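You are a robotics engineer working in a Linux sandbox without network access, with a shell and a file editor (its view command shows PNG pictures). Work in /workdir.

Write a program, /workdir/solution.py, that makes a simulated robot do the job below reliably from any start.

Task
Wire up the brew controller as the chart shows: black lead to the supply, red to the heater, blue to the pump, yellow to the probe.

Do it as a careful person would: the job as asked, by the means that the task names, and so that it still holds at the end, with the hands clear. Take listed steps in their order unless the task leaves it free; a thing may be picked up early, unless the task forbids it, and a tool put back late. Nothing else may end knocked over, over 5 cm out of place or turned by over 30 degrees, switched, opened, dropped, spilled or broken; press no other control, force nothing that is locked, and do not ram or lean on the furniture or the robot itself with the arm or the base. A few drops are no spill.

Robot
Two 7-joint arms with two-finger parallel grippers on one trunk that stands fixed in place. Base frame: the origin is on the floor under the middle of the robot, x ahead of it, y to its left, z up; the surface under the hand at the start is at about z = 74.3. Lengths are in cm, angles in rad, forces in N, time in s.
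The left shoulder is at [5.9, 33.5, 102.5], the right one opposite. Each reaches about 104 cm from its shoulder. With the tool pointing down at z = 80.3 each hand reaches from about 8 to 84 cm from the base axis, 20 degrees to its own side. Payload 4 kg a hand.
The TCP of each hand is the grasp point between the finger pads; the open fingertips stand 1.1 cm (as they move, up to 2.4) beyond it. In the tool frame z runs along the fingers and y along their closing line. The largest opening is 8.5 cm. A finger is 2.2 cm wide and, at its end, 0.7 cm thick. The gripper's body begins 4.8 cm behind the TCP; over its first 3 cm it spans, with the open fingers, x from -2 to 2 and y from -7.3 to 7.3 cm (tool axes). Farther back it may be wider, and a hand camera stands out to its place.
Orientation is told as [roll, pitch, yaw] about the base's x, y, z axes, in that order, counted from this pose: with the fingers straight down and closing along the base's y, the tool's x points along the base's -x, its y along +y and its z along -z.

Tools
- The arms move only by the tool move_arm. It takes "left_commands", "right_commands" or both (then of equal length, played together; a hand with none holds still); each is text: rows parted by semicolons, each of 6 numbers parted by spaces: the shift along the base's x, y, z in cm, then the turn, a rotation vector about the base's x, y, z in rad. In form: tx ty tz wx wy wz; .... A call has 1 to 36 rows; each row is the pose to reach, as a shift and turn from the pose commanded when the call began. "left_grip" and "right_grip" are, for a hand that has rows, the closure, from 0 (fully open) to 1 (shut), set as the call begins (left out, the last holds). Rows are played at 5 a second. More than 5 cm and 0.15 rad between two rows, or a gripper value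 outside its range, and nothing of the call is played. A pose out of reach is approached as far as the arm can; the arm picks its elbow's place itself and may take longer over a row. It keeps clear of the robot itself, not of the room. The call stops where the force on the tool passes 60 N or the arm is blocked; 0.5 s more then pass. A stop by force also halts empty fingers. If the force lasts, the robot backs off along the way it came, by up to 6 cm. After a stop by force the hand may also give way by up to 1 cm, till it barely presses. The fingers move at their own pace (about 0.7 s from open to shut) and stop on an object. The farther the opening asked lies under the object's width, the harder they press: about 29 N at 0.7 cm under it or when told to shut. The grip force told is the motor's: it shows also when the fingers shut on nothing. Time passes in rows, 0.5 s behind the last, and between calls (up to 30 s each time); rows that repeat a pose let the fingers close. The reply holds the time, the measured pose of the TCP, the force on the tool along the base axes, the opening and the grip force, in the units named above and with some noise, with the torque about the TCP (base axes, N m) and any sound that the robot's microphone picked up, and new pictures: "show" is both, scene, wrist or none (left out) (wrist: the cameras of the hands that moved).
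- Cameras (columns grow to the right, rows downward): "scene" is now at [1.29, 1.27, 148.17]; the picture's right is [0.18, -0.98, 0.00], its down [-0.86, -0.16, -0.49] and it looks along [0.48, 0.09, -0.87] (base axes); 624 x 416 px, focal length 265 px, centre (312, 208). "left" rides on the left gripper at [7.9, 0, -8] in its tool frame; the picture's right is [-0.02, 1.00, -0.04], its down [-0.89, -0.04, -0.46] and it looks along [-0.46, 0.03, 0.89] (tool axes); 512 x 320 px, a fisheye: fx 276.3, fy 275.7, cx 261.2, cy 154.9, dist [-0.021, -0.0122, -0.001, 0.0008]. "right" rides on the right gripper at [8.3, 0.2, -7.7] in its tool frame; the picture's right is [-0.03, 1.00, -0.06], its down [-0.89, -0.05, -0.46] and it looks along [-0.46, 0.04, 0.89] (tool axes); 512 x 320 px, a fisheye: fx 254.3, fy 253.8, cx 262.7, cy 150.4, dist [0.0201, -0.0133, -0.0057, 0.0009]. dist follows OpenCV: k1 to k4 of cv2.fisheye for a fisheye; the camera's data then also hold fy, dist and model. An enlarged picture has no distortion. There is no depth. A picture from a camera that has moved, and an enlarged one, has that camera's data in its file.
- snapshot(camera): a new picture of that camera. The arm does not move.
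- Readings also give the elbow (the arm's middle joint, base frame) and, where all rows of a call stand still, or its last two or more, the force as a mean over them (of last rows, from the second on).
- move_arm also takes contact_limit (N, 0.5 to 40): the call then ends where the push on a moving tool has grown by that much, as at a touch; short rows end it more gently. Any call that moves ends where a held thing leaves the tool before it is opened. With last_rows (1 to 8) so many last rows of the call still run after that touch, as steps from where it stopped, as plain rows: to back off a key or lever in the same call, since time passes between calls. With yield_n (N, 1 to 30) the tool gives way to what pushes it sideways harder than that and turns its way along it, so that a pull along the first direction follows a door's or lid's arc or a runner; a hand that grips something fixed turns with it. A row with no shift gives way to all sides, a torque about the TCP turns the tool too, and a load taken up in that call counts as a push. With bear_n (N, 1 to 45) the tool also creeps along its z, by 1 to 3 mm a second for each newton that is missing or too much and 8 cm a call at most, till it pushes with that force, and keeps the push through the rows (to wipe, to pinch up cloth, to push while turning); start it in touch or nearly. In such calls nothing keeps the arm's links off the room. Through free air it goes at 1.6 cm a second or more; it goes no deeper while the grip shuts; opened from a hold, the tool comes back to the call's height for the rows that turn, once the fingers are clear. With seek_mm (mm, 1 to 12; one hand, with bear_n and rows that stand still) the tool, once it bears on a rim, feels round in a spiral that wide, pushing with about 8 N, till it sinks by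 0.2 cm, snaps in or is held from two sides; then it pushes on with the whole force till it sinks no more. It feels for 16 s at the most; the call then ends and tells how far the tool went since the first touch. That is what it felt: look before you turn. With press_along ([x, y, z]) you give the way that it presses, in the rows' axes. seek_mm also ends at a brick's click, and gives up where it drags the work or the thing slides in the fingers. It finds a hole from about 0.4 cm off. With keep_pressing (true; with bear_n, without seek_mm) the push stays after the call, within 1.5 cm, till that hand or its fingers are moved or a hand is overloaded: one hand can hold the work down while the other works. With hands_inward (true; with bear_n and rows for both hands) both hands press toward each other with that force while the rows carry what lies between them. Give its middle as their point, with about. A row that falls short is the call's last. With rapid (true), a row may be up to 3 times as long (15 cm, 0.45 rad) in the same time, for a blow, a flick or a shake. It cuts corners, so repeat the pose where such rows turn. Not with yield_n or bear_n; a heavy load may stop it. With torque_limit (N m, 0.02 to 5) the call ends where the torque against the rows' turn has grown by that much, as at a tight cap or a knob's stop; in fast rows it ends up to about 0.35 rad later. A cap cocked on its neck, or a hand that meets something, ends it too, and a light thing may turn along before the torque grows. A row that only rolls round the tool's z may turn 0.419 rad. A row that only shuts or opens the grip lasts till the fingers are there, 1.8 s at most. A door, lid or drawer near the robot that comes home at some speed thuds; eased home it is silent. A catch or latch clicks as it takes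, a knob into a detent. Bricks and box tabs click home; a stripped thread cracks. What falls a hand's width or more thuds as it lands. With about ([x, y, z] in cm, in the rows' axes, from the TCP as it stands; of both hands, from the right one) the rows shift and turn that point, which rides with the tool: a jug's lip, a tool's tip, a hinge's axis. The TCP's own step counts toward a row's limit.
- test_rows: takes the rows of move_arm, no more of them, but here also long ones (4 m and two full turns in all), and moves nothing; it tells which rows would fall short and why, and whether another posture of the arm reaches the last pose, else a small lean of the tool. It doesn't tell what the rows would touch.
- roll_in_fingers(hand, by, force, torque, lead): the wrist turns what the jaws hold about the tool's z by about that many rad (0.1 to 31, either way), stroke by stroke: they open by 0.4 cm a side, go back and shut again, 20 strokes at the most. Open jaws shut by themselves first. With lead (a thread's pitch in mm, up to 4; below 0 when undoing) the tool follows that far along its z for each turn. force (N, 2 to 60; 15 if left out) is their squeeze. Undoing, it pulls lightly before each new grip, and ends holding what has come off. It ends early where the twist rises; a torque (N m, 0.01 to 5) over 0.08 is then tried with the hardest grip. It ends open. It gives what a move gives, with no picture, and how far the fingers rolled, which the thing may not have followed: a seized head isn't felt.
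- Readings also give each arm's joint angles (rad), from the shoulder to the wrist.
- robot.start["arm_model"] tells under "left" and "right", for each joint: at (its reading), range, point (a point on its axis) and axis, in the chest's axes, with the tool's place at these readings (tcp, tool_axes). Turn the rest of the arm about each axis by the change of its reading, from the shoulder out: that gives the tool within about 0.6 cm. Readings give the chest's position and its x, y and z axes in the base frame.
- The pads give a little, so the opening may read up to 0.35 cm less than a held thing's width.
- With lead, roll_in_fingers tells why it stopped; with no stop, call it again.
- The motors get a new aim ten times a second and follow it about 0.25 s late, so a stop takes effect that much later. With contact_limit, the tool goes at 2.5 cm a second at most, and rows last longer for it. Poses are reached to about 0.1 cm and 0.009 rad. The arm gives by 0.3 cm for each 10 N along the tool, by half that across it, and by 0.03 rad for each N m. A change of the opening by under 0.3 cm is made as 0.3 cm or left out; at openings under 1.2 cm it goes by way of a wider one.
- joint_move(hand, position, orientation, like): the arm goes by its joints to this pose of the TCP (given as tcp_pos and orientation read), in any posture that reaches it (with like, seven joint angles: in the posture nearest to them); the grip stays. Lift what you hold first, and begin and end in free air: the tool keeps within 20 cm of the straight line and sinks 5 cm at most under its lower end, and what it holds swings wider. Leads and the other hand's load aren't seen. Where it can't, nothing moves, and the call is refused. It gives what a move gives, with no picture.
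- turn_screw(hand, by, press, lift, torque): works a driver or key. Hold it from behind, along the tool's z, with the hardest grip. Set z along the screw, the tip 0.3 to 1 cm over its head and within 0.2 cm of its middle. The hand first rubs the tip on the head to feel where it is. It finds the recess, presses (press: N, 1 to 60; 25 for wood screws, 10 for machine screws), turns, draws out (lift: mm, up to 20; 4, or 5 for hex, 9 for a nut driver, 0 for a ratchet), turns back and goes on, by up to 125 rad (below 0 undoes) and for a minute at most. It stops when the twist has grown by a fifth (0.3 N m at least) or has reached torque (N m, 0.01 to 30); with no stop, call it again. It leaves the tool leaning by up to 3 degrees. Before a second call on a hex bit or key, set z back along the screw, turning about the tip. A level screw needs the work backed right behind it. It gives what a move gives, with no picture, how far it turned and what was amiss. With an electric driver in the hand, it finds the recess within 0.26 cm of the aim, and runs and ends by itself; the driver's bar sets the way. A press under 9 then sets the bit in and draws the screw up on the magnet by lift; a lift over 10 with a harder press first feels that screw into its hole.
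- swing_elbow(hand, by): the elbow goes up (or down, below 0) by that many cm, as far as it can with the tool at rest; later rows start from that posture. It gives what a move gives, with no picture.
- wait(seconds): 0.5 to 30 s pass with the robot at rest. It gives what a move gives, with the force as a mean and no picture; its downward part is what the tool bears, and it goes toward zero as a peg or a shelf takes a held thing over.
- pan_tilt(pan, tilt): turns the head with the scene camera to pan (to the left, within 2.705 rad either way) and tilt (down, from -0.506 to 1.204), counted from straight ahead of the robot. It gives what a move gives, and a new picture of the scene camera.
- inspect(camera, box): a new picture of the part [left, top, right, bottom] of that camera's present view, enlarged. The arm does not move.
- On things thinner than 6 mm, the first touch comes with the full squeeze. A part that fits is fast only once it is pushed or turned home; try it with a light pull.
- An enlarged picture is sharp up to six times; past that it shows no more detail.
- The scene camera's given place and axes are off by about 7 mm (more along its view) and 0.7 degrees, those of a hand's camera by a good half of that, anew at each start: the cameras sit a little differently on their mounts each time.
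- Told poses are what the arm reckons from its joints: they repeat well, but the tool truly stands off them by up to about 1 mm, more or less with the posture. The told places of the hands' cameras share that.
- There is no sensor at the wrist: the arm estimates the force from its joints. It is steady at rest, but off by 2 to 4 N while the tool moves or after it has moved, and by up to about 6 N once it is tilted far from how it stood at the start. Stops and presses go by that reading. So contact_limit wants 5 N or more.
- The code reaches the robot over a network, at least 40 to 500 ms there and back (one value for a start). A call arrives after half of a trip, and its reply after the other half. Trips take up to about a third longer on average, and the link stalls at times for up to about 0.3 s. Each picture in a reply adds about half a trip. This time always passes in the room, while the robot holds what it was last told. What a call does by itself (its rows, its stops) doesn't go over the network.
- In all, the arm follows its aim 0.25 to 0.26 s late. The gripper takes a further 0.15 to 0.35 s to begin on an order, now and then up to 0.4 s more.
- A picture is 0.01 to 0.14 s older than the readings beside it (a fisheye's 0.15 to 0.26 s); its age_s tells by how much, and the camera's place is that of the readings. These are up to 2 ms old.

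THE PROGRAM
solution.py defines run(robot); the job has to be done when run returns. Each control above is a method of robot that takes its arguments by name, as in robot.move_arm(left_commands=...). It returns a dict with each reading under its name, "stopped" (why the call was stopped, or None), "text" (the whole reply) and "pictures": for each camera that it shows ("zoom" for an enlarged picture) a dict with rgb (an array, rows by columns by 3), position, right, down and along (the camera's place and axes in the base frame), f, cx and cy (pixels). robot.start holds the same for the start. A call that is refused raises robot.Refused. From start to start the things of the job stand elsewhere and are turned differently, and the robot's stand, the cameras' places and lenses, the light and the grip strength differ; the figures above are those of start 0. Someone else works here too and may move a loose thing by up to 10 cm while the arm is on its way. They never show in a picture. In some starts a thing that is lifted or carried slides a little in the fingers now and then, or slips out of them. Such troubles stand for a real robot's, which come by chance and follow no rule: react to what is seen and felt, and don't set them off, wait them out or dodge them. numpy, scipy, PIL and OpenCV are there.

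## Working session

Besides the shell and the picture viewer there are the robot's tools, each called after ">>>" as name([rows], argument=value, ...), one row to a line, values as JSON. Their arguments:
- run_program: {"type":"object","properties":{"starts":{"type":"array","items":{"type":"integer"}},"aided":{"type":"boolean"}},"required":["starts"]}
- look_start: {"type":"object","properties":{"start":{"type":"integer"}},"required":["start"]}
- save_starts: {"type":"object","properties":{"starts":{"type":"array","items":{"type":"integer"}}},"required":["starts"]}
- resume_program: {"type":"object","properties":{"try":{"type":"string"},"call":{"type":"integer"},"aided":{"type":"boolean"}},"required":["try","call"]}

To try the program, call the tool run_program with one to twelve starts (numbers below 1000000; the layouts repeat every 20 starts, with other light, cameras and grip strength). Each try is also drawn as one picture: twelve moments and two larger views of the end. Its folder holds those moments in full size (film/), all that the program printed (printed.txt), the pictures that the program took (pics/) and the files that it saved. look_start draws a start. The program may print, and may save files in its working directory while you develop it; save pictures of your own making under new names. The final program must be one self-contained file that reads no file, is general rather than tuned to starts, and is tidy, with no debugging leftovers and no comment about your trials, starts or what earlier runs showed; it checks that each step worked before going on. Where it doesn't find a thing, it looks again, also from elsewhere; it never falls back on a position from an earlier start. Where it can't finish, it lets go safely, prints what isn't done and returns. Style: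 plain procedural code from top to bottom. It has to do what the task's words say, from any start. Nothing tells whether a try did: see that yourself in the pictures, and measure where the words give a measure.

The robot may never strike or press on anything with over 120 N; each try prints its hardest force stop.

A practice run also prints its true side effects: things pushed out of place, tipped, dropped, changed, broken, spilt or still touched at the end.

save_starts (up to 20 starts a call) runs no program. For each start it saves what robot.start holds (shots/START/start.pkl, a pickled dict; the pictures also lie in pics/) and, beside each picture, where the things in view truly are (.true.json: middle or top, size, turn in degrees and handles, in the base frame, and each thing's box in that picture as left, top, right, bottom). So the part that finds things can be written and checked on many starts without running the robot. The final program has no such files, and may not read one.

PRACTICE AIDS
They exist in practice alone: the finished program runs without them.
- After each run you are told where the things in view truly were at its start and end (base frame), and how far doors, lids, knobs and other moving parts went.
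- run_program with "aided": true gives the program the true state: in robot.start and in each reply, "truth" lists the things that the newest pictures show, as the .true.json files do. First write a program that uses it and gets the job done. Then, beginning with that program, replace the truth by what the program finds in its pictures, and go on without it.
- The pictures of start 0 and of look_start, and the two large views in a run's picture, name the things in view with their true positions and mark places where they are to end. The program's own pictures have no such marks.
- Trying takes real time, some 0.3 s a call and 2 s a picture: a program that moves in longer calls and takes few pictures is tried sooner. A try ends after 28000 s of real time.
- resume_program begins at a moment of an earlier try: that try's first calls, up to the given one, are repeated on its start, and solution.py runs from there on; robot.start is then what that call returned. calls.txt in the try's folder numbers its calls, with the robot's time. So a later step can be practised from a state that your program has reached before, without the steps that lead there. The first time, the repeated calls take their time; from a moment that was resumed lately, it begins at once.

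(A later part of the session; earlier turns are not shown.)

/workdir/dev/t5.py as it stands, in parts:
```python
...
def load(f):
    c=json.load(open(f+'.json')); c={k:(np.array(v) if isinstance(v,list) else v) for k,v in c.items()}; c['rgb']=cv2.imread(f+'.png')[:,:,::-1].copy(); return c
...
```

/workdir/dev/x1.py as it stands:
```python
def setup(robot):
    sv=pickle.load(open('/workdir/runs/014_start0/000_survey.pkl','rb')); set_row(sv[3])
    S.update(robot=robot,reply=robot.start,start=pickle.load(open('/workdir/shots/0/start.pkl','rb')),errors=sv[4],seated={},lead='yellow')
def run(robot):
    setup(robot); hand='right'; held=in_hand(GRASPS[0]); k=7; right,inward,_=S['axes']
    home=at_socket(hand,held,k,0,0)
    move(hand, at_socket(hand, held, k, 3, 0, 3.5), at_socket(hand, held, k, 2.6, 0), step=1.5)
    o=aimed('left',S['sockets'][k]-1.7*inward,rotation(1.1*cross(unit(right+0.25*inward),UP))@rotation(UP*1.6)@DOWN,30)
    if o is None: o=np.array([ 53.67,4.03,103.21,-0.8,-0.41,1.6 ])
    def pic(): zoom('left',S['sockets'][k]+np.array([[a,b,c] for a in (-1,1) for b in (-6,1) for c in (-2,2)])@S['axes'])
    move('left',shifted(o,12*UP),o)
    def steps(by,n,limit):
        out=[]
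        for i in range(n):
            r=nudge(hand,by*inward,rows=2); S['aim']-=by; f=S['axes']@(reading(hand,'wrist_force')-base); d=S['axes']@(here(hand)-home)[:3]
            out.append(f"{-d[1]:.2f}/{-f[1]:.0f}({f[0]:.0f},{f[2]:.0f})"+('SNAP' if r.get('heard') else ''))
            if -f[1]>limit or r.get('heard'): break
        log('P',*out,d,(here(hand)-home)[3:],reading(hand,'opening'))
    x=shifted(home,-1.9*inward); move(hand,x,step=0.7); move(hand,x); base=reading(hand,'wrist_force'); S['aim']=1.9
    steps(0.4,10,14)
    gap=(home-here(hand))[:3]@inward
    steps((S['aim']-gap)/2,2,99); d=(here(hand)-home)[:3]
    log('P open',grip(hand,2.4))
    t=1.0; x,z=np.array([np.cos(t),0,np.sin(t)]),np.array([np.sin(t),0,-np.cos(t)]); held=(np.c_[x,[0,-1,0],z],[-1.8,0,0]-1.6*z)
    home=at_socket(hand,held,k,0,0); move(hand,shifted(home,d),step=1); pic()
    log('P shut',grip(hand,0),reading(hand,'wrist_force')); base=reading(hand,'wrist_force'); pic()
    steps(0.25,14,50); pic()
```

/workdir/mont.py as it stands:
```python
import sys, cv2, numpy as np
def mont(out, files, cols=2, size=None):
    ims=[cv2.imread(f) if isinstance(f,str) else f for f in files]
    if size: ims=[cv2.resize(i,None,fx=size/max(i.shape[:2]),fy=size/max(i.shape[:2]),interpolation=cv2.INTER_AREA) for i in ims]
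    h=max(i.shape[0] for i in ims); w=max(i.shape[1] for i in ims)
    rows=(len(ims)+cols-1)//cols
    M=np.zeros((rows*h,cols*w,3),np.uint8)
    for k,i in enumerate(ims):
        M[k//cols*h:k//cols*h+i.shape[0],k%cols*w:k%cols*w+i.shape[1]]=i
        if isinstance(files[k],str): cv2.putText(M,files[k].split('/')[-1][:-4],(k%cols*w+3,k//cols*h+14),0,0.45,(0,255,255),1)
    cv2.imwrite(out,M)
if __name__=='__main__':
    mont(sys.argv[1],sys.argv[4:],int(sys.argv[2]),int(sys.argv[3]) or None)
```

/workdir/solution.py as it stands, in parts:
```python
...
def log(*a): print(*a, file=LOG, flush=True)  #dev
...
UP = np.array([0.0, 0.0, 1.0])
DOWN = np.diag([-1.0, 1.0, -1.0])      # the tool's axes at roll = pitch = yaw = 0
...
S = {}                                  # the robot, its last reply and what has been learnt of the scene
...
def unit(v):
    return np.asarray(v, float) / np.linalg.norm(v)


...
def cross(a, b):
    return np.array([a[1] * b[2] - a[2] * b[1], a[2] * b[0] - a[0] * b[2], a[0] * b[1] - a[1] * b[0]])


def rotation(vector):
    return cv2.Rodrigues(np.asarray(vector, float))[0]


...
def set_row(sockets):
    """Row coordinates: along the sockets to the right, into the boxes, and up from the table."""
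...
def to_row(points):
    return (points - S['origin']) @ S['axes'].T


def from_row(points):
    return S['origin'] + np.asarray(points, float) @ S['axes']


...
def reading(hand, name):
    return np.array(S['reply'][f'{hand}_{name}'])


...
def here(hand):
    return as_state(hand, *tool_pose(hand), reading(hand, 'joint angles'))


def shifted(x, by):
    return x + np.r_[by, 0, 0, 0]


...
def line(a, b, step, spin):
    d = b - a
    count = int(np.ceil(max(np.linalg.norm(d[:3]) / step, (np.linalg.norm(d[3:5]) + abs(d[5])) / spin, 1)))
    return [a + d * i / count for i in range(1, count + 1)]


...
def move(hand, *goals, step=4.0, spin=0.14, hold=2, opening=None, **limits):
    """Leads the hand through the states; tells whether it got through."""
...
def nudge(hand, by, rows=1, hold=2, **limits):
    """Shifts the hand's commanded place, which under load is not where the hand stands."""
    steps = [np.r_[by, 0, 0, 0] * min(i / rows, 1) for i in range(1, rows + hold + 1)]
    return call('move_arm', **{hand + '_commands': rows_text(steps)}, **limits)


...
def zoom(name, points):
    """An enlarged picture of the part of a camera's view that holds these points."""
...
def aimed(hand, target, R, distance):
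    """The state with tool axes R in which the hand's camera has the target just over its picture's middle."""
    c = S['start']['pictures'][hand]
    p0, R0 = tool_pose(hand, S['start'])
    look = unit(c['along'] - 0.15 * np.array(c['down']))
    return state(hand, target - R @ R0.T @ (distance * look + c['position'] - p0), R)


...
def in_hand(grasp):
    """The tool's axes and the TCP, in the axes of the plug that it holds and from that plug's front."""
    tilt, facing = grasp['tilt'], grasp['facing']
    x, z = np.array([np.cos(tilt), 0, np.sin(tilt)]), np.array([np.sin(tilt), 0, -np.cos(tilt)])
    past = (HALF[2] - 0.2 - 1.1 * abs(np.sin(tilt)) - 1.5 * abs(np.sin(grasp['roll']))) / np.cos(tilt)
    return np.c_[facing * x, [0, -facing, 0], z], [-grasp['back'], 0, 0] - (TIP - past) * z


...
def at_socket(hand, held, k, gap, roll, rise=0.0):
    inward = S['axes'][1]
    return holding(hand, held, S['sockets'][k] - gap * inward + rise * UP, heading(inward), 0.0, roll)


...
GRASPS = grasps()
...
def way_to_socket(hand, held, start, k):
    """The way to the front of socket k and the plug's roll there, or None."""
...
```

>>> resume_program(try="runs/014_start0", call=199)

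```text
start 0: the program crashed; ended at 455 s after 12 calls; force stops 0; side effects: none; picture: runs/018_start0/film.png
truly, at the start (base frame, cm): black lead middle [74.0, -19.9, 74.6]; black plug middle [60.2, -20.9, 75.1], turned -69.0 degrees; black plug middle [62.5, -24.0, 75.1], turned -93.0 degrees; red lead middle [39.8, 42.9, 74.6]; red plug middle [49.9, 52.9, 75.1], turned -49.0 degrees; red plug middle [50.4, 48.3, 75.1], turned -43.0 degrees; blue lead middle [52.6, 31.1, 74.6]; blue plug middle [43.3, 26.8, 75.1], turned -96.0 degrees; blue plug middle [45.8, 21.2, 75.1], turned -99.0 degrees; yellow lead middle [63.3, -40.9, 74.6]; yellow plug middle [73.9, -30.5, 75.1], turned -58.0 degrees; yellow plug middle [75.6, -38.3, 75.1], turned -54.0 degrees
truly, at the end (base frame, cm): black lead middle [45.1, 0.6, 69.6]; black plug middle [58.0, 9.0, 79.2], turned 103.0 degrees; red lead middle [50.8, 7.8, 77.1]; red plug middle [60.4, -0.8, 79.2], turned -77.0 degrees; red plug middle [55.4, 20.5, 79.2], turned -76.0 degrees; blue lead middle [54.2, 3.1, 77.1]; blue plug middle [62.1, -7.5, 79.2], turned 103.0 degrees; blue plug middle [56.9, 13.9, 79.1], turned 104.0 degrees; yellow lead middle [55.8, -27.6, 75.5]; yellow plug middle [63.5, -14.4, 79.1], turned -77.0 degrees; yellow plug middle [71.3, -36.5, 75.1], turned -103.0 degrees; wiring chart middle [88.2, 13.6, 99.7], turned -77.0 degrees
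Traceback (most recent call last):
  File "solution.py", line 1041, in run
    home=at_socket(hand,held,k,0,0); move(hand,shifted(home,d),step=1); pic()
                                               ~~~~~~~^^^^^^^^
  File "solution.py", line 172, in shifted
    return x + np.r_[by, 0, 0, 0]
           ~~^~~~~~~~~~~~~~~~~~~~
TypeError: unsupported operand type(s) for +: 'NoneType' and 'float'
```

```bash
cd /workdir; grep -E '^(P|obs)|!!' runs/018_start0/log.txt | cut -c1-300; python3 mont.py view/m.png 3 400 $(ls runs/018_start0/pics/*zoom*.png | tail -3)
```

```text
P 1.50/1(-0,1) 1.21/3(-1,3) 0.82/6(-0,4) 0.72/10(0,6) 0.59/15(0,8) [-0.09 -0.59  0.14] [-0.    0.01 -0.  ] 1.56
P 0.60/9(1,6) 0.61/4(0,4) [-0.08 -0.61  0.11] [ 0.  0. -0.] 1.56
P open 2.46
```

View /workdir/view/m.png

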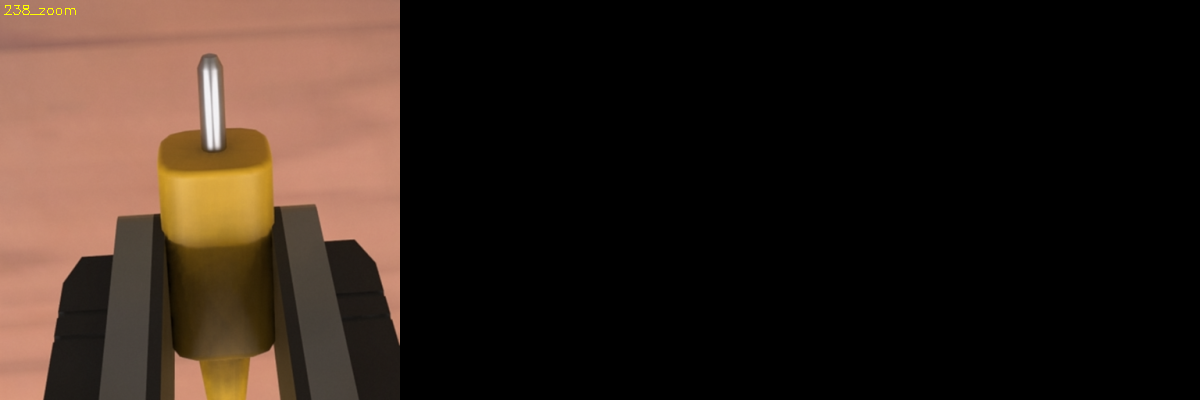

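```bash
cd /workdir && python3 - <<'EOF'
import pickle
m=pickle.load(open('shots/0/start.pkl','rb'))['arm_model']['right']
print(str(m)[:700])
s=open('dev/x1.py').read()
i=s.index("    def steps(")
s=s[:i]+'''    def steps(by,n,limit,gain):
        out=[]; side=np.zeros(3)
        for i in range(n):
            r=nudge(hand,by*inward+side,rows=2); S['aim']+=by*inward+side; f=S['axes']@(reading(hand,'wrist_force')-base); d=S['axes']@(here(hand)-home)[:3]
            side=gain*(f[0]*right+f[2]*UP)
            out.append(f"{-d[1]:.2f}[{d[0]:.2f},{d[2]:.2f}]/{-f[1]:.0f}({f[0]:.0f},{f[2]:.0f})"+('SNAP' if r.get('heard') else ''))
            if -f[1]>limit or r.get('heard'): break
        log('P',*out,(here(hand)-home)[3:],S['axes']@S['aim'])
    for b in (0.0,-0.1,0.1):
        x=shifted(home,-1.9*inward+0.05*right+b*UP); move(hand,x,step=0.7); move(hand,x); base=reading(hand,'wrist_force'); S['aim']=np.zeros(3)
        steps(0.3,14,26,0.04)
        nudge(hand,-S['aim'],rows=6); log('P back',S['reply'].get('heard'),reading(hand,'opening'))
'''
s=s.replace("    move('left',shifted(o,12*UP),o)\n","")
open('dev/x2.py','w').write(s)
EOF
cat $(cat dev/LIB) dev/x2.py > solution.py
```

```text
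{'at': [0.29548, 0.33894, -0.34366, 1.18438, 0.11345, 1.6345, 2.52776], 'range': [[-3.05433, 3.05433], [-2.19911, 2.19911], [-3.05433, 3.05433], [0.03491, 2.53073], [-3.05433, 3.05433], [-2.04204, 2.04204], [-3.05433, 3.05433]], 'point': [[6.0, -33.0, -12.84], [6.16, -33.51, 0.0], [13.03, -32.09, 19.84], [19.36, -29.53, 39.75], [35.99, -17.04, 41.19], [44.63, -10.94, 41.88], [44.65, -10.92, 25.14]], 'axis': [[0.0, 0.0, 1.0], [-0.2913, 0.9566, 0.0], [-0.3181, -0.0968, -0.9431], [-0.5782, 0.8082, 0.112], [-0.8158, -0.5746, -0.0654], [-0.5758, 0.8176, -0.0009], [-0.0019, -0.0002, 1.0]], 'slides': [False, False, False, False, False, False, False], 'tcp': [44.67, -10.92, 10.93], 'tool_axes': [[-1
```

>>> resume_program(try="runs/014_start0", call=199)

```text
start 0: the program ran to its end; ended at 483 s after 34 calls; force stops 0; side effects: wl yellow a is still touched; picture: runs/019_start0/film.png
truly, at the start (base frame, cm): black lead middle [74.0, -19.9, 74.6]; black plug middle [60.2, -20.9, 75.1], turned -69.0 degrees; black plug middle [62.5, -24.0, 75.1], turned -93.0 degrees; red lead middle [39.8, 42.9, 74.6]; red plug middle [49.9, 52.9, 75.1], turned -49.0 degrees; red plug middle [50.4, 48.3, 75.1], turned -43.0 degrees; blue lead middle [52.6, 31.1, 74.6]; blue plug middle [43.3, 26.8, 75.1], turned -96.0 degrees; blue plug middle [45.8, 21.2, 75.1], turned -99.0 degrees; yellow lead middle [63.3, -40.9, 74.6]; yellow plug middle [73.9, -30.5, 75.1], turned -58.0 degrees; yellow plug middle [75.6, -38.3, 75.1], turned -54.0 degrees
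truly, at the end (base frame, cm): black lead middle [45.1, 0.6, 69.6]; black plug middle [58.0, 9.0, 79.2], turned 103.0 degrees; red lead middle [50.8, 7.8, 77.1]; red plug middle [60.4, -0.8, 79.2], turned -77.0 degrees; red plug middle [55.4, 20.5, 79.2], turned -76.0 degrees; blue lead middle [54.2, 3.1, 77.1]; blue plug middle [62.1, -7.5, 79.2], turned 103.0 degrees; blue plug middle [56.9, 13.9, 79.1], turned 104.0 degrees; yellow lead middle [55.1, -27.6, 75.4]; yellow plug middle [62.2, -14.9, 79.1], turned -76.0 degrees; yellow plug middle [71.2, -36.4, 75.1], turned -106.0 degrees; wiring chart middle [88.2, 13.6, 99.7], turned -77.0 degrees
```

```bash
cd /workdir; grep -E '^(P|obs)|!!' runs/019_start0/log.txt | cut -c1-500
```

```text
P 1.61[0.12,0.02]/1(-1,-0) 1.54[0.04,0.04]/5(-1,1) 1.54[0.04,0.05]/10(-1,4) 1.52[0.04,0.09]/15(-1,3) 1.50[0.04,0.11]/20(-0,4) 1.48[0.04,0.13]/24(0,4) 1.45[0.05,0.12]/27(0,3) [-0.01  0.04 -0.01] [-0.11  2.1   0.62]
P back None 1.56
P 1.65[0.01,-0.15]/1(1,-1) 1.54[0.02,-0.14]/5(0,0) 1.52[0.03,-0.22]/9(1,2) 1.51[0.03,-0.19]/14(0,2) 1.49[0.04,-0.18]/20(1,4) 1.47[0.04,-0.15]/24(0,3) 1.46[0.04,-0.13]/26(-0,3) 1.39[0.05,-0.18]/27(-0,2) [-0.01  0.05  0.  ] [0.15 2.4  0.56]
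P back None 1.56
   !! move_arm None snap
P 1.61[0.03,0.05]/1(-1,0) 1.34[-0.03,0.07]/2(-1,0) 1.17[-0.06,0.04]/4(-1,1) 1.00[-0.07,0.02]/8(-1,1) 0.78[-0.07,0.07]/9(-0,2) 0.71[-0.06,0.08]/11(-0,1) 0.59[-0.08,0.07]/15(1,3) 0.50[-0.06,0.10]/17(-0,2) 0.07[-0.06,0.13]/14(-1,0)SNAP [-0.01  0.02  0.01] [-0.13  2.7   0.44]
   !! move_arm None pop
P back pop 1.56
```

```bash
cd /workdir
grep -n inspect runs/014_start0/calls.txt | head -9 | tr '\n' ' '
cat > dev/x3.py <<'EOF'

def setup(robot):
    sv=pickle.load(open('/workdir/runs/014_start0/000_survey.pkl','rb')); set_row(sv[3])
    S.update(robot=robot,reply=robot.start,start=pickle.load(open('/workdir/shots/0/start.pkl','rb')),errors=sv[4],seated={},lead='black')
def film(hand,way,n,box=((-10,45),(-26,16))):
    path=[]; x=here(hand)
    for g in way: path+=line(x,g,1.0,0.07); x=g
    pts=from_row([[a,b,c] for a in box[0] for b in box[1] for c in (0,10)])
    for part in np.array_split(np.array(path),n):
        move(hand,*part[1::2],part[-1],step=3,spin=0.15); zoom('left',pts)
        log('P',[(to_row(np.array(t['centre'])),t['yaw'],t['tilt']) for t in S['truth'] if t['name']=='black plug'])
def run(robot):
    setup(robot); hand='right'; right,inward,_=S['axes']
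    o=aimed('left',from_row([16,-6,0]),rotation(0.75*cross(unit(right+0.75*inward),UP))@rotation(UP*2.6)@DOWN,58); log('P',o)
    move('left',o)
    g=[g for g in GRASPS if g['facing']==-1][0]; held=in_hand(g)
    way,roll=way_to_socket(hand,held,here(hand),3); log('P',[np.r_[to_row(x[:3]),x[5]] for x in way])
    film(hand,way+[at_socket(hand, held, 3, 3, 0, 3.5), at_socket(hand, held, 3, 2.6, 0)],9)
EOF
cat $(cat dev/LIB) dev/x3.py > solution.py
```

```text
5:5 27.5 s inspect 31:31 91.3 s inspect 32:32 91.7 s inspect 33:33 92.2 s inspect 35:35 97.6 s inspect 37:37 99.7 s inspect 43:43 110.2 s inspect 46:46 128.8 s inspect 61:61 158.4 s inspect 
```

```bash
cd /workdir && ls && ls dev runs && cat build rt
```

```text
__pycache__
build
data
dev
log.txt
mont.py
pics
rt
runs
shots
solution.py
start0
view
dev:
LIB
a_base.py
b_survey.py
base.py
c_plugs.py
d_act.py
draw.py
e1.py
e2.py
e3.py
e4.py
e5.py
kin.py
mkcal.py
motion.py
plugs.py
rings.py
rounds.py
t1.py
t10.py
t11.py
t12.py
t13.py
t2.py
t3.py
t4.py
t5.py
t6.py
t7.py
t8.py
t9.py
x1.py
x2.py
x3.py

runs:
002_start0
004_start0
005_start1
005_start12
006_start1
006_start11
006_start12
007_start0
007_start1
007_start12
008_start0
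009_start0
010_start0
011_start0
012_start10
012_start2
012_start3
012_start4
012_start5
012_start6
012_start7
012_start8
012_start9
013_start11
013_start13
013_start14
013_start15
013_start16
013_start17
013_start18
013_start19
014_start0
015_start0
016_start0
017_start0
018_start0
019_start0
#!/bin/bash
# build [final] : makes solution.py from the parts; 'final' strips the #dev lines
cd /workdir; cat $(cat dev/LIB) > solution.py
if [ "$1" = final ]; then grep -v '#dev$' solution.py | cat -s > /tmp/s.py; python3 - <<'P'
import re
s=open('/workdir/solution.py').read()
s=''.join(l for l in s.splitlines(True) if not l.rstrip().endswith('#dev'))
open('/workdir/solution.py','w').write(re.sub(r'\n{4,}','\n\n\n',s))
P
fi
python3 -m py_compile solution.py && wc -l solution.py
#!/bin/bash
# rt script.py args : run a dev script with the dev library in front
cd /workdir; f=$1; shift; rm -f view/m.png
(echo "import sys; sys.path.insert(0,'/workdir')"; cat $(cat dev/LIB) $f) > /tmp/t_$$.py; python3 /tmp/t_$$.py "$@"; rm /tmp/t_$$.py
```

```bash
cd /workdir && cat dev/a_base.py dev/b_survey.py
```

```text
"""Wires the brew controller: finds the sockets and leads, then plugs in both ends of each lead.

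Lengths are in cm. A hand's state is (x, y, z, lean about x, lean about y, yaw), with the yaw counted
through, so that a straight line between two states also says which way the wrist turns.
A plug's pose is (x, y, z of its body's middle, yaw, pitch, roll), its own x along the pin.
"""
import cv2
import numpy as np
from scipy import ndimage as ndi
from scipy.optimize import least_squares
from scipy.spatial.transform import Rotation
import pickle  #dev
np.set_printoptions(suppress=True, linewidth=220, precision=2)  #dev
LOG = open('log.txt', 'w')  #dev
def log(*a): print(*a, file=LOG, flush=True)  #dev
def keep(name, thing): pickle.dump(thing, open(f"{len(S.setdefault('kept', [])):03d}_{name}.pkl", 'wb')); S['kept'].append(name)  #dev
def mark(name, *more):  #dev
    log('  MARK', name, S.get('calls')); pickle.dump(({k: v for k, v in S.items() if k not in ('robot', 'overview')}, more), open(f"mark_{S.get('calls')}.pkl", 'wb'))  #dev
def restore(robot, path):  #dev
    old, more = pickle.load(open(path, 'rb')); S.update(old, robot=robot, reply=robot.start); return more  #dev

LEADS = {'black': 'SUPPLY', 'red': 'HEATER', 'blue': 'PUMP', 'yellow': 'PROBE'}
SIDE = {'left': 1, 'right': -1}
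UP = np.array([0.0, 0.0, 1.0])
DOWN = np.diag([-1.0, 1.0, -1.0])      # the tool's axes at roll = pitch = yaw = 0
HALF = np.array([1.425, 0.775, 0.775])  # half the size of a plug's body
ROUND = 0.3                             # radius of its edges
RING = 1.23                             # radius of the pale disc round a socket
SOCKET_HEIGHT = 4.85                    # of the sockets over the table, until that has been touched
TIP = 2.35                              # of the nearly shut fingertips beyond the TCP

RNG = np.random.default_rng(0)
S = {}                                  # the robot, its last reply and what has been learnt of the scene


# ---------------------------------------------------------------- geometry

def unit(v):
    return np.asarray(v, float) / np.linalg.norm(v)


def wrap(angle):
    return (angle + np.pi) % (2 * np.pi) - np.pi


def ramp(x, low, high):
    return np.clip((x - low) / (high - low), 0, 1)


def cross(a, b):
    return np.array([a[1] * b[2] - a[2] * b[1], a[2] * b[0] - a[0] * b[2], a[0] * b[1] - a[1] * b[0]])


def rotation(vector):
    return cv2.Rodrigues(np.asarray(vector, float))[0]


def heading(v):
    return np.arctan2(v[1], v[0])


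def grid(origin, a, b, span_a, span_b, step):
    """Points on a plane, laid out as a picture: columns along a, rows along b."""
    u = np.arange(span_a[0], span_a[1] + step / 2, step)
    v = np.arange(span_b[0], span_b[1] + step / 2, step)
    return np.asarray(origin, float) + u[None, :, None] * np.asarray(a) + v[:, None, None] * np.asarray(b)


def climb(score, x, spread, rounds=7, count=160):
    """The vector near x with the best score, by sampling ever more closely round the best."""
    spread = np.array(spread, float)
    for _ in range(rounds):
        tries = x + RNG.normal(size=(count, len(x))) * spread
        tries[0] = x
        best = tries[np.argsort(-score(tries))[:count // 8]]
        x, spread = best.mean(0), 0.35 * spread + 0.75 * best.std(0)
    return x


def set_row(sockets):
    """Row coordinates: along the sockets to the right, into the boxes, and up from the table."""
    right = np.linalg.svd((sockets - sockets.mean(0)) * [1, 1, 0])[2][0]
    right = right * np.sign(right @ (sockets[-1] - sockets[0]))
    S['sockets'], S['axes'] = sockets, np.array([right, cross(UP, right), UP])
    S['origin'] = sockets.mean(0) - SOCKET_HEIGHT * UP
    at = to_row(sockets)[:, 0]
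    S['blocks'] = np.array([                      # left, right, front, back, top
        [at[0] - 3.0, at[0] + 3.0, -0.1, 14.5, 8.6],
        [at[0], at[7] + 3.0, -0.1, 12.0, 8.6],
        [at[2] - 3.2, at[5] + 3.2, -0.1, 11.0, 12.4],
        [at[7] - 1.0, at[7] + 4.0, 7.0, 12.5, 14.0],
        [-23.5, 23.5, 17.0, 45.0, 42.0]])


def to_row(points):
    return (points - S['origin']) @ S['axes'].T


def from_row(points):
    return S['origin'] + np.asarray(points, float) @ S['axes']


# ---------------------------------------------------------------- arms

def call(name, **arguments):
    reply = getattr(S['robot'], name)(**arguments)
    S['calls'] = S.get('calls', 0) + 1  #dev
    if 'left_tcp_pos' in reply:
        S['reply'] = reply
    if reply.get('truth'): S['truth'] = reply['truth']  #dev
    if reply.get('stopped') or reply.get('heard'): log('   !!', name, reply.get('stopped'), reply.get('heard'))  #dev
    return reply


def reading(hand, name):
    return np.array(S['reply'][f'{hand}_{name}'])


def tool_pose(hand, reply=None):
    reply = reply or S['reply']
    turn = Rotation.from_euler('xyz', reply[hand + '_orientation']).as_matrix()
    return np.array(reply[hand + '_tcp_pos']), turn @ DOWN


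def to_wrist(hand, p, R):
    return p - 30.95 * R[:, 2] - np.array([6.0, 33.0 * SIDE[hand], 102.5])


def joints(hand, p, R):
    """Joint angles for a tool pose with the elbow up, or None where it is out of reach."""
    upper, fore, s = 42.08, 31.44, SIDE[hand]
    d = to_wrist(hand, p, R)
    far = np.linalg.norm(d)
    if not 28 < far < 73.0:
        return None
    out = unit(d * [1, 1, 0])
    elbow = np.arccos((far ** 2 - upper ** 2 - fore ** 2) / (2 * upper * fore))
    lift = np.arccos(d[2] / far) - np.arctan2(fore * np.sin(elbow), upper + fore * np.cos(elbow))
    forearm = out * np.sin(lift + elbow) + UP * np.cos(lift + elbow)
    hinge, level = unit(cross(forearm, R[:, 2])), cross(UP, out)
    twist = np.arctan2(cross(level, hinge) @ forearm, level @ hinge)
    spin = np.arctan2(cross(hinge, -R[:, 1]) @ R[:, 2], hinge @ -R[:, 1])
    return np.array([-s * heading(d), lift, 0, elbow, s * twist, np.arccos(forearm @ R[:, 2]), s * spin])


def as_state(hand, p, R, q):
    axis = cross(-UP, R[:, 2])
    size = np.linalg.norm(axis)
    lean = axis / (size + 1e-12) * np.arctan2(size, -R[2, 2])
    yaw = heading((rotation(-lean) @ R @ DOWN)[:, 0])
    near = heading(to_wrist(hand, p, R)) + np.pi - SIDE[hand] * (q[6] + q[4] * np.cos(q[5]))
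    return np.r_[p, lean[:2], near + wrap(yaw - near)]


def state(hand, p, R):
    """The state for a tool pose, or None where the arm's joints do not allow it."""
    q = joints(hand, p, R)
    if q is None or abs(q[6]) > 2.9 or not 0.3 < q[5] < 1.95 or abs(q[4]) > 1.35 or q[3] > 2.4:
        return None
    return as_state(hand, p, R, q)


def tool_axes(x):
    return rotation([x[3], x[4], 0]) @ rotation([0, 0, x[5]]) @ DOWN


def here(hand):
    return as_state(hand, *tool_pose(hand), reading(hand, 'joint angles'))


def shifted(x, by):
    return x + np.r_[by, 0, 0, 0]


def hull(opening):
    """Points on the outside of the gripper, its camera and the wrist, in the tool's axes."""
    w = opening / 2
    rings = [(0, 1.1, w + 0.75, TIP), (0, 1.1, w + 1.3, -1.2), (0, 1.3, w + 3.1, -2.8),
             (0, 1.4, w / 2 + 5.0, -4.7), (0, 1.4, 6.8, -6.4), (0, 1.9, 3.5, -4.8), (0, 3.8, 3.8, -10),
             (8, 2.3, 2.3, -7.3), (8, 2.3, 2.3, -12), (-4.5, 1.2, 2, -8.4), (2, 6.2, 4.6, -14),
             (2, 6.2, 4.6, -18), (0, 4.8, 4.8, -24), (0, 5.5, 5.5, -31)]
    return np.array([[x + a * dx, b * dy, z] for x, dx, dy, z in rings for a in (-1, 0, 1) for b in (-1, 0, 1)])


def room(points):
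    """How far the nearest of these points stays from the boxes and the chart."""
    q, b = to_row(points)[:, None], S['blocks']
    return np.max([b[:, 0] - q[..., 0], q[..., 0] - b[:, 1], b[:, 2] - q[..., 1], q[..., 1] - b[:, 3],
                   q[..., 2] - b[:, 4]], axis=0).min()


def line(a, b, step, spin):
    d = b - a
    count = int(np.ceil(max(np.linalg.norm(d[:3]) / step, (np.linalg.norm(d[3:5]) + abs(d[5])) / spin, 1)))
    return [a + d * i / count for i in range(1, count + 1)]


def passable(hand, way, body, margin=0.3):
    """Whether the arm can follow the states of a way while the body's points keep off the boxes."""
    if any(x is None for x in way):
        return False
    for a, b in zip(way, way[1:]):
        for x in line(a, b, 2.5, 0.2):
            R = tool_axes(x)
            y = state(hand, x[:3], R)
            if y is None or abs(y[5] - x[5]) > 1 or room(x[:3] + body @ R.T) < margin:
                return False
    return True


def rows_text(rows):
    return '; '.join(' '.join(f'{value:.4f}' for value in row) for row in rows)


def move(hand, *goals, step=4.0, spin=0.14, hold=2, opening=None, **limits):
    """Leads the hand through the states; tells whether it got through."""
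    path, x = [], here(hand)
    for goal in goals:
        path += line(x, goal, step, spin)
        x = goal
    path += [x] * hold
    if opening is not None:
        limits[hand + '_grip'] = 1 - opening / 8.5
    p, R = tool_pose(hand)
    stopped = False
    while path and not stopped:
        rows = []
        while path and len(rows) < 36 and (not rows or np.linalg.norm(rows[-1][3:]) < 2.8):
            x = path.pop(0)
            rows.append(np.r_[x[:3] - p, Rotation.from_matrix(tool_axes(x) @ R.T).as_rotvec()])
        stopped = call('move_arm', **{hand + '_commands': rows_text(rows)}, **limits)['stopped']
        p, R = x[:3], tool_axes(x)
    log('    ', hand, 'to', to_row(x[:3]), x[3:], 'err', here(hand) - x, 'F', reading(hand, 'wrist_force'), 'open', reading(hand, 'opening'), 't', S['reply']['time_s'])  #dev
    return not stopped


def nudge(hand, by, rows=1, hold=2, **limits):
    """Shifts the hand's commanded place, which under load is not where the hand stands."""
    steps = [np.r_[by, 0, 0, 0] * min(i / rows, 1) for i in range(1, rows + hold + 1)]
    return call('move_arm', **{hand + '_commands': rows_text(steps)}, **limits)


def grip(hand, opening):
    call('move_arm', **{hand + '_commands': '0 0 0 0 0 0', hand + '_grip': 1 - opening / 8.5})
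    return float(reading(hand, 'opening'))


def parked(hand):
    return np.array([32, 66 * SIDE[hand], 106, 0, 0, np.pi + 0.9 * SIDE[hand]])


def set_posture(hand):
    """Brings the arm by its joints to its resting place, elbow up and wrist in the middle of its range."""
    x = parked(hand)
    R = tool_axes(x)
    call('joint_move', hand=hand, position=x[:3].tolist(), like=joints(hand, x[:3], R).tolist(),
         orientation=Rotation.from_matrix(R @ DOWN).as_euler('xyz').tolist())


def clear_view():
    """Swings both arms out to the sides, from wherever they start."""
    shifts = {hand: np.r_[parked(hand)[:3] - tool_pose(hand)[0], 0, 0, 0] for hand in SIDE}
    count = int(max(np.linalg.norm(shift) for shift in shifts.values()) / 4.5) + 1
    call('move_arm', **{hand + '_commands': rows_text([shift * i / count for i in range(1, count + 1)])
                        for hand, shift in shifts.items()})
    for hand in SIDE:
        set_posture(hand)


def free_way(hand, start, goal):
    """States that lead the empty hand from start to goal over the boxes, or None."""
    body = hull(3.0)
    for height in (14, 20, 27):
        a, b = (shifted(x, UP * max(0, S['origin'][2] + height - x[2])) for x in (start, goal))
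        middle = (a + b) / 2
        nearer = shifted(middle, S['axes'][1] * min(0, -14 - to_row(middle[:3])[1]))
        for way in ([a, b], [a, nearer, b], [a, np.r_[nearer[:5], a[5]], np.r_[nearer[:5], b[5]], b]):
            if passable(hand, way, body, 2.0):
                return way + [goal]
    return None


def travel(hand, goal, opening=None):
    way = free_way(hand, here(hand), goal)
    if way is None:
        park(hand)
        way = free_way(hand, here(hand), goal)
    return way is not None and move(hand, *way, opening=opening)


def park(hand):
    x, goal = here(hand), parked(hand)
    if np.abs(x - goal).max() < 0.3:
        return
    way = free_way(hand, x, goal)
    if way is None:
        over = shifted(x, UP * max(0, S['origin'][2] + 20 - x[2]))
        way = [over, shifted(over, S['axes'][1] * min(0, -14 - to_row(x[:3])[1])), goal]
    move(hand, *way, hold=0)
    if np.abs(here(hand) - goal).max() > 0.5 or abs(reading(hand, 'joint angles')[2]) > 0.5:
        set_posture(hand)


# ---------------------------------------------------------------- cameras

def camera_axes(c):
    return np.array([c['right'], c['down'], c['along']])


def project(c, points):
    X = (np.atleast_2d(points) - c['position']) @ camera_axes(c).T
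    if c.get('model') == 'fisheye':
        r = np.hypot(X[:, 0], X[:, 1]) + 1e-9
        t, k = np.arctan2(r, X[:, 2]), c['dist']
        scale = t * (1 + k[0] * t ** 2 + k[1] * t ** 4 + k[2] * t ** 6 + k[3] * t ** 8) / r
    else:
        scale = 1 / np.maximum(X[:, 2], 1e-3)
    return np.c_[c['cx'] + c['f'] * X[:, 0] * scale, c['cy'] + c.get('fy', c['f']) * X[:, 1] * scale]


def lookup(c, image, points):
    """What an image taken by camera c holds at a table of points; 0 outside it."""
    uv = (project(c, points.reshape(-1, 3)) - 0.5).astype(np.float32).reshape(len(points), -1, 2)
    values = cv2.remap(np.asarray(image, np.float32), uv[..., 0], uv[..., 1], cv2.INTER_LINEAR)
    return values.reshape(points.shape[:-1] + image.shape[2:])


def in_view(c, points):
    return lookup(c, np.ones(c['rgb'].shape[:2]), points) > 0.99


def corrected(c, error):
    """The camera's data with the shift and turn of its mount, given in its own axes, put right."""
    axes = camera_axes(c)
    right, down, along = rotation(error[3:]) @ axes
    return dict(c, position=c['position'] + error[:3] @ axes, right=right, down=down, along=along)


def snapshot(name):
    return corrected(call('snapshot', camera=name)['pictures'][name], S['errors'][name])


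def present(hand):
    """The hand camera's data where the hand now stands, without taking a picture."""
    c = S['start']['pictures'][hand]
    (p0, R0), (p, R) = tool_pose(hand, S['start']), tool_pose(hand)
    right, down, along = camera_axes(c) @ R0 @ R.T
    return dict(c, position=p + (c['position'] - p0) @ R0 @ R.T, right=right, down=down, along=along)


def zoom(name, points):
    """An enlarged picture of the part of a camera's view that holds these points."""
    c = S['head'] if name == 'scene' else present(name)
    size = np.array(c['rgb'].shape[1::-1])
    uv = project(corrected(c, S['errors'][name]), points.reshape(-1, 3))
    low = np.clip(uv.min(0), 0, size - 40)
    high = np.clip(uv.max(0), low + 40, size)
    picture = call('inspect', camera=name, box=[int(v) for v in (*low, *high)])['pictures']['zoom']
    return corrected(picture, S['errors'][name])


def aimed(hand, target, R, distance):
    """The state with tool axes R in which the hand's camera has the target just over its picture's middle."""
    c = S['start']['pictures'][hand]
    p0, R0 = tool_pose(hand, S['start'])
    look = unit(c['along'] - 0.15 * np.array(c['down']))
    return state(hand, target - R @ R0.T @ (distance * look + c['position'] - p0), R)


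# ---------------------------------------------------------------- sockets

def ring_score(c, points, radius):
    """How much each point of a plane looks like the middle of a pale disc with a dark hole."""
    step = np.linalg.norm(points[0, 1] - points[0, 0])
    k = int(round(1.3 * radius / step))
    d = np.hypot(*np.mgrid[-k:k + 1, -k:k + 1]) * step
    disc = np.clip((radius - d) / step + 0.5, 0, 1) - 1.3 * np.clip((0.25 * radius - d) / step + 0.5, 0, 1)
    score = cv2.matchTemplate(lookup(c, c['rgb'].mean(2), points), disc.astype(np.float32),
                              cv2.TM_CCOEFF_NORMED, mask=(d <= 1.3 * radius).astype(np.float32))
    return np.pad(np.nan_to_num(score, posinf=0, neginf=0), k) * in_view(c, points)


def rough_sockets(c, floor):
    """The eight discs in a line that the head's picture shows, from left to right, or None."""
    plane = grid([0, 0, 79], [0, -1, 0], [-1, 0, 0], (-80, 80), (-100, -35), 0.15)
    score = ring_score(c, plane, 1.15)
    peaks = (score == ndi.maximum_filter(score, 15)) & (score > floor)
    order = np.argsort(-score[peaks])[:40]
    points, score = plane[peaks][order], score[peaks][order]
    best, found = 0, None
    for first in points:
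        for last in points:
            length = np.linalg.norm(last - first)
            if not 36 < length < 52 or (last - first)[1] > -0.7 * length:
                continue
            along, off = (points - first) @ unit(last - first), (points - first) @ cross(UP, unit(last - first))
            row = np.flatnonzero((np.abs(off) < 0.7) & (along > -0.1) & (along < length + 0.1))[:8]
            row = row[np.argsort(along[row])]
            if len(row) == 8 and np.diff(along[row]).min() > 3.5 and score[row].sum() > best:
                best, found = score[row].sum(), points[row]
    return found


def ring_centre(c, guess):
    """Where the picture shows the middle of the disc near guess, on the front's plane; or None."""
    right = S['axes'][0]
    plane = grid(guess, right, -UP, (-3, 3), (-3, 3), 0.05)
    score = ring_score(c, plane, RING)
    if score.max() < 0.55:
        return None
    centre = plane.reshape(-1, 3)[score.argmax()]
    angle, radius = np.linspace(0, 2 * np.pi, 48, endpoint=False), np.arange(0.85, 1.6, 0.01)
    terms = np.c_[np.cos(angle), np.sin(angle), np.ones(48), np.cos(2 * angle), np.sin(2 * angle)]
    for _ in range(2):
        spokes = centre + (terms[:, :1] * right + terms[:, 1:2] * UP)[:, None] * radius[:, None]
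        if not in_view(c, spokes).all():
            return None
        fall = np.maximum(-ndi.gaussian_filter1d(lookup(c, c['rgb'].mean(2), spokes), 4, axis=1, order=1), 0)
        weight = np.maximum(fall - 0.5 * fall.max(1, keepdims=True), 0) + 1e-9
        edge = weight @ radius / weight.sum(1)
        good = np.ones(48, bool)
        for _ in range(4):                        # a cord may lie across part of the rim
            fit = np.linalg.lstsq(terms[good], edge[good], rcond=None)[0]
            miss = np.abs(edge - terms @ fit)
            good = miss < max(0.04, 2.5 * np.median(miss))
        centre = centre + fit[0] * right + fit[1] * UP
    return centre if (miss < 0.045).sum() >= 36 else None


def see_rings(c):
    rays = S['sockets'] - c['position']
    rays /= np.linalg.norm(rays, axis=1, keepdims=True)
    facing = np.flatnonzero((rays @ S['axes'][1] > 0.4) & (rays @ c['along'] > 0.6))
    found = {k: ring_centre(c, S['sockets'][k]) for k in facing}
    return {k: centre for k, centre in found.items() if centre is not None}


def row_shift(pictures):
    """The shift of the whole row that lays it best on the discs in all the pictures."""
    (right, inward, _), middle = S['axes'], S['sockets'].mean(0)
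    span = np.arange(-5, 5.01, 0.3)
    shifts = np.stack(np.meshgrid(span, span, span), -1).reshape(-1, 3)
    total = np.zeros(len(shifts))
    for c in pictures:
        score = ring_score(c, grid(middle, right, -UP, (-36, 36), (-12, 12), 0.15), RING)
        score = cv2.GaussianBlur(ndi.maximum_filter(np.maximum(score - 0.45, 0), 7), (0, 0), 2)
        rays = S['sockets'] + shifts[:, None] - c['position']
        hits = c['position'] - middle + rays * ((middle - c['position']) @ inward / (rays @ inward))[..., None]
        total += ndi.map_coordinates(score, [(12 - hits[..., 2]) / 0.15, (36 + hits @ right) / 0.15], order=0).sum(1)
    return shifts[total.argmax()]


def adjust(views):
    """Fits the sockets' places and the errors of the cameras' mounts to the discs seen in all views."""
    names, guess = list(S['errors']), S['sockets']

    def misses(x):
        sockets, errors, slack = x[:24].reshape(8, 3), x[24:42].reshape(3, 6), x[42:].reshape(-1, 3)
        out = []
        for (name, c, rings), off in zip(views, slack):
            true = corrected(c, errors[names.index(name)])
            seen = (np.array(list(rings.values())) - c['position']) @ camera_axes(c).T
            due = (sockets[list(rings)] - true['position'] - off) @ camera_axes(true).T
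            seen *= (np.linalg.norm(due, axis=1) / np.linalg.norm(seen, axis=1))[:, None]
            out.append((due - seen).ravel() / (0.1 if name == 'scene' else 0.02))
        return np.concatenate(out + [
            (errors / [0.4, 0.4, 0.4, 0.008, 0.008, 0.008]).ravel(), slack.ravel() / 0.04,
            (sockets - guess).ravel() / 3, np.diff(sockets[2:6], 2, axis=0).ravel() / 0.03,
            np.diff(sockets, axis=0) @ S['axes'][1] / 0.4])

    x = least_squares(misses, np.r_[guess.ravel(), np.zeros(18 + 3 * len(views))], loss='soft_l1', f_scale=2).x
    S['errors'] = dict(zip(names, x[24:42].reshape(3, 6)))
    set_row(x[:24].reshape(8, 3))
    log('survey', [len(v[2]) for v in views], 'spacing', np.diff(to_row(S['sockets'])[:, 0]), 'n', to_row(S['sockets'])[:, 1], 'z', S['sockets'][:, 2], 'slack', np.abs(x[42:]).max(), S['origin'], heading(S['axes'][1]))  #dev


def ring_views(hand):
    """States from which the hand's camera sees the sockets while turned in many different ways."""
    right, inward, _ = S['axes']
    targets = (2, 4, 1, 6, 0) if hand == 'left' else (5, 3, 6, 1, 7)
    views = []
    for turn, lean in ((0.3, 0.35), (0.9, 0.5), (1.6, 0.75), (2.4, 0.95), (3.14, 1.05), (3.9, 0.95),
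                       (4.7, 0.75), (5.4, 0.5), (6.0, 0.35)):
        R = rotation(UP * (heading(inward) + turn)) @ DOWN
        options = [aimed(hand, S['sockets'][k], rotation(right * lean * part) @ R, 24)
                   for part in (1, 0.8) for k in targets]
        views += [x for x in options if x is not None][:1]
    chain = [parked(hand)]
    for x in sorted(views, key=lambda x: x[5]):
        if passable(hand, [chain[-1], x], hull(8.5), 3.0):
            chain.append(x)
    return chain[1:]


def survey():
    """Finds the sockets with the head, then measures them with both hands; tells whether that worked."""
    S['errors'] = {name: np.zeros(6) for name in ('left', 'right', 'scene')}
    for pan, near, far, floor in ((0, 48, 85, 0.45), (0.3, 42, 95, 0.4), (-0.3, 42, 95, 0.4), (0.1, 42, 95, 0.3)):
        S['head'] = call('pan_tilt', pan=pan, tilt=0.88)['pictures']['scene']
        front = zoom('scene', np.array([[x, 55 * side + 60 * pan, 79] for x in (near, far) for side in (-1, 1)]))
        rough = rough_sockets(front, floor)
        if rough is not None:
            break
    else:
        return False
    set_row(rough)
    shots = []
    for hand in SIDE:
        views = ring_views(hand)
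        passed = []
        for i, x in enumerate(views):
            passed.append(x)
            if i in np.round(np.linspace(0, len(views) - 1, 5)):
                move(hand, *passed)
                shots.append((hand, snapshot(hand)))
                passed = []
        park(hand)
    set_row(rough + row_shift([c for _, c in shots]))
    views = [(hand, c, see_rings(c)) for hand, c in shots]
    views = [view for view in views if view[2]]
    adjust(views + [('scene', front, dict(enumerate(rough)))])
    keep('survey', (shots, front, rough, S['sockets'], S['errors']))  #dev
    S['labels'] = ['SUPPLY', 'HEATER', 'PUMP', 'SUPPLY', 'PROBE', 'HEATER', 'PUMP', 'PROBE']
    return len(views) >= 4
```

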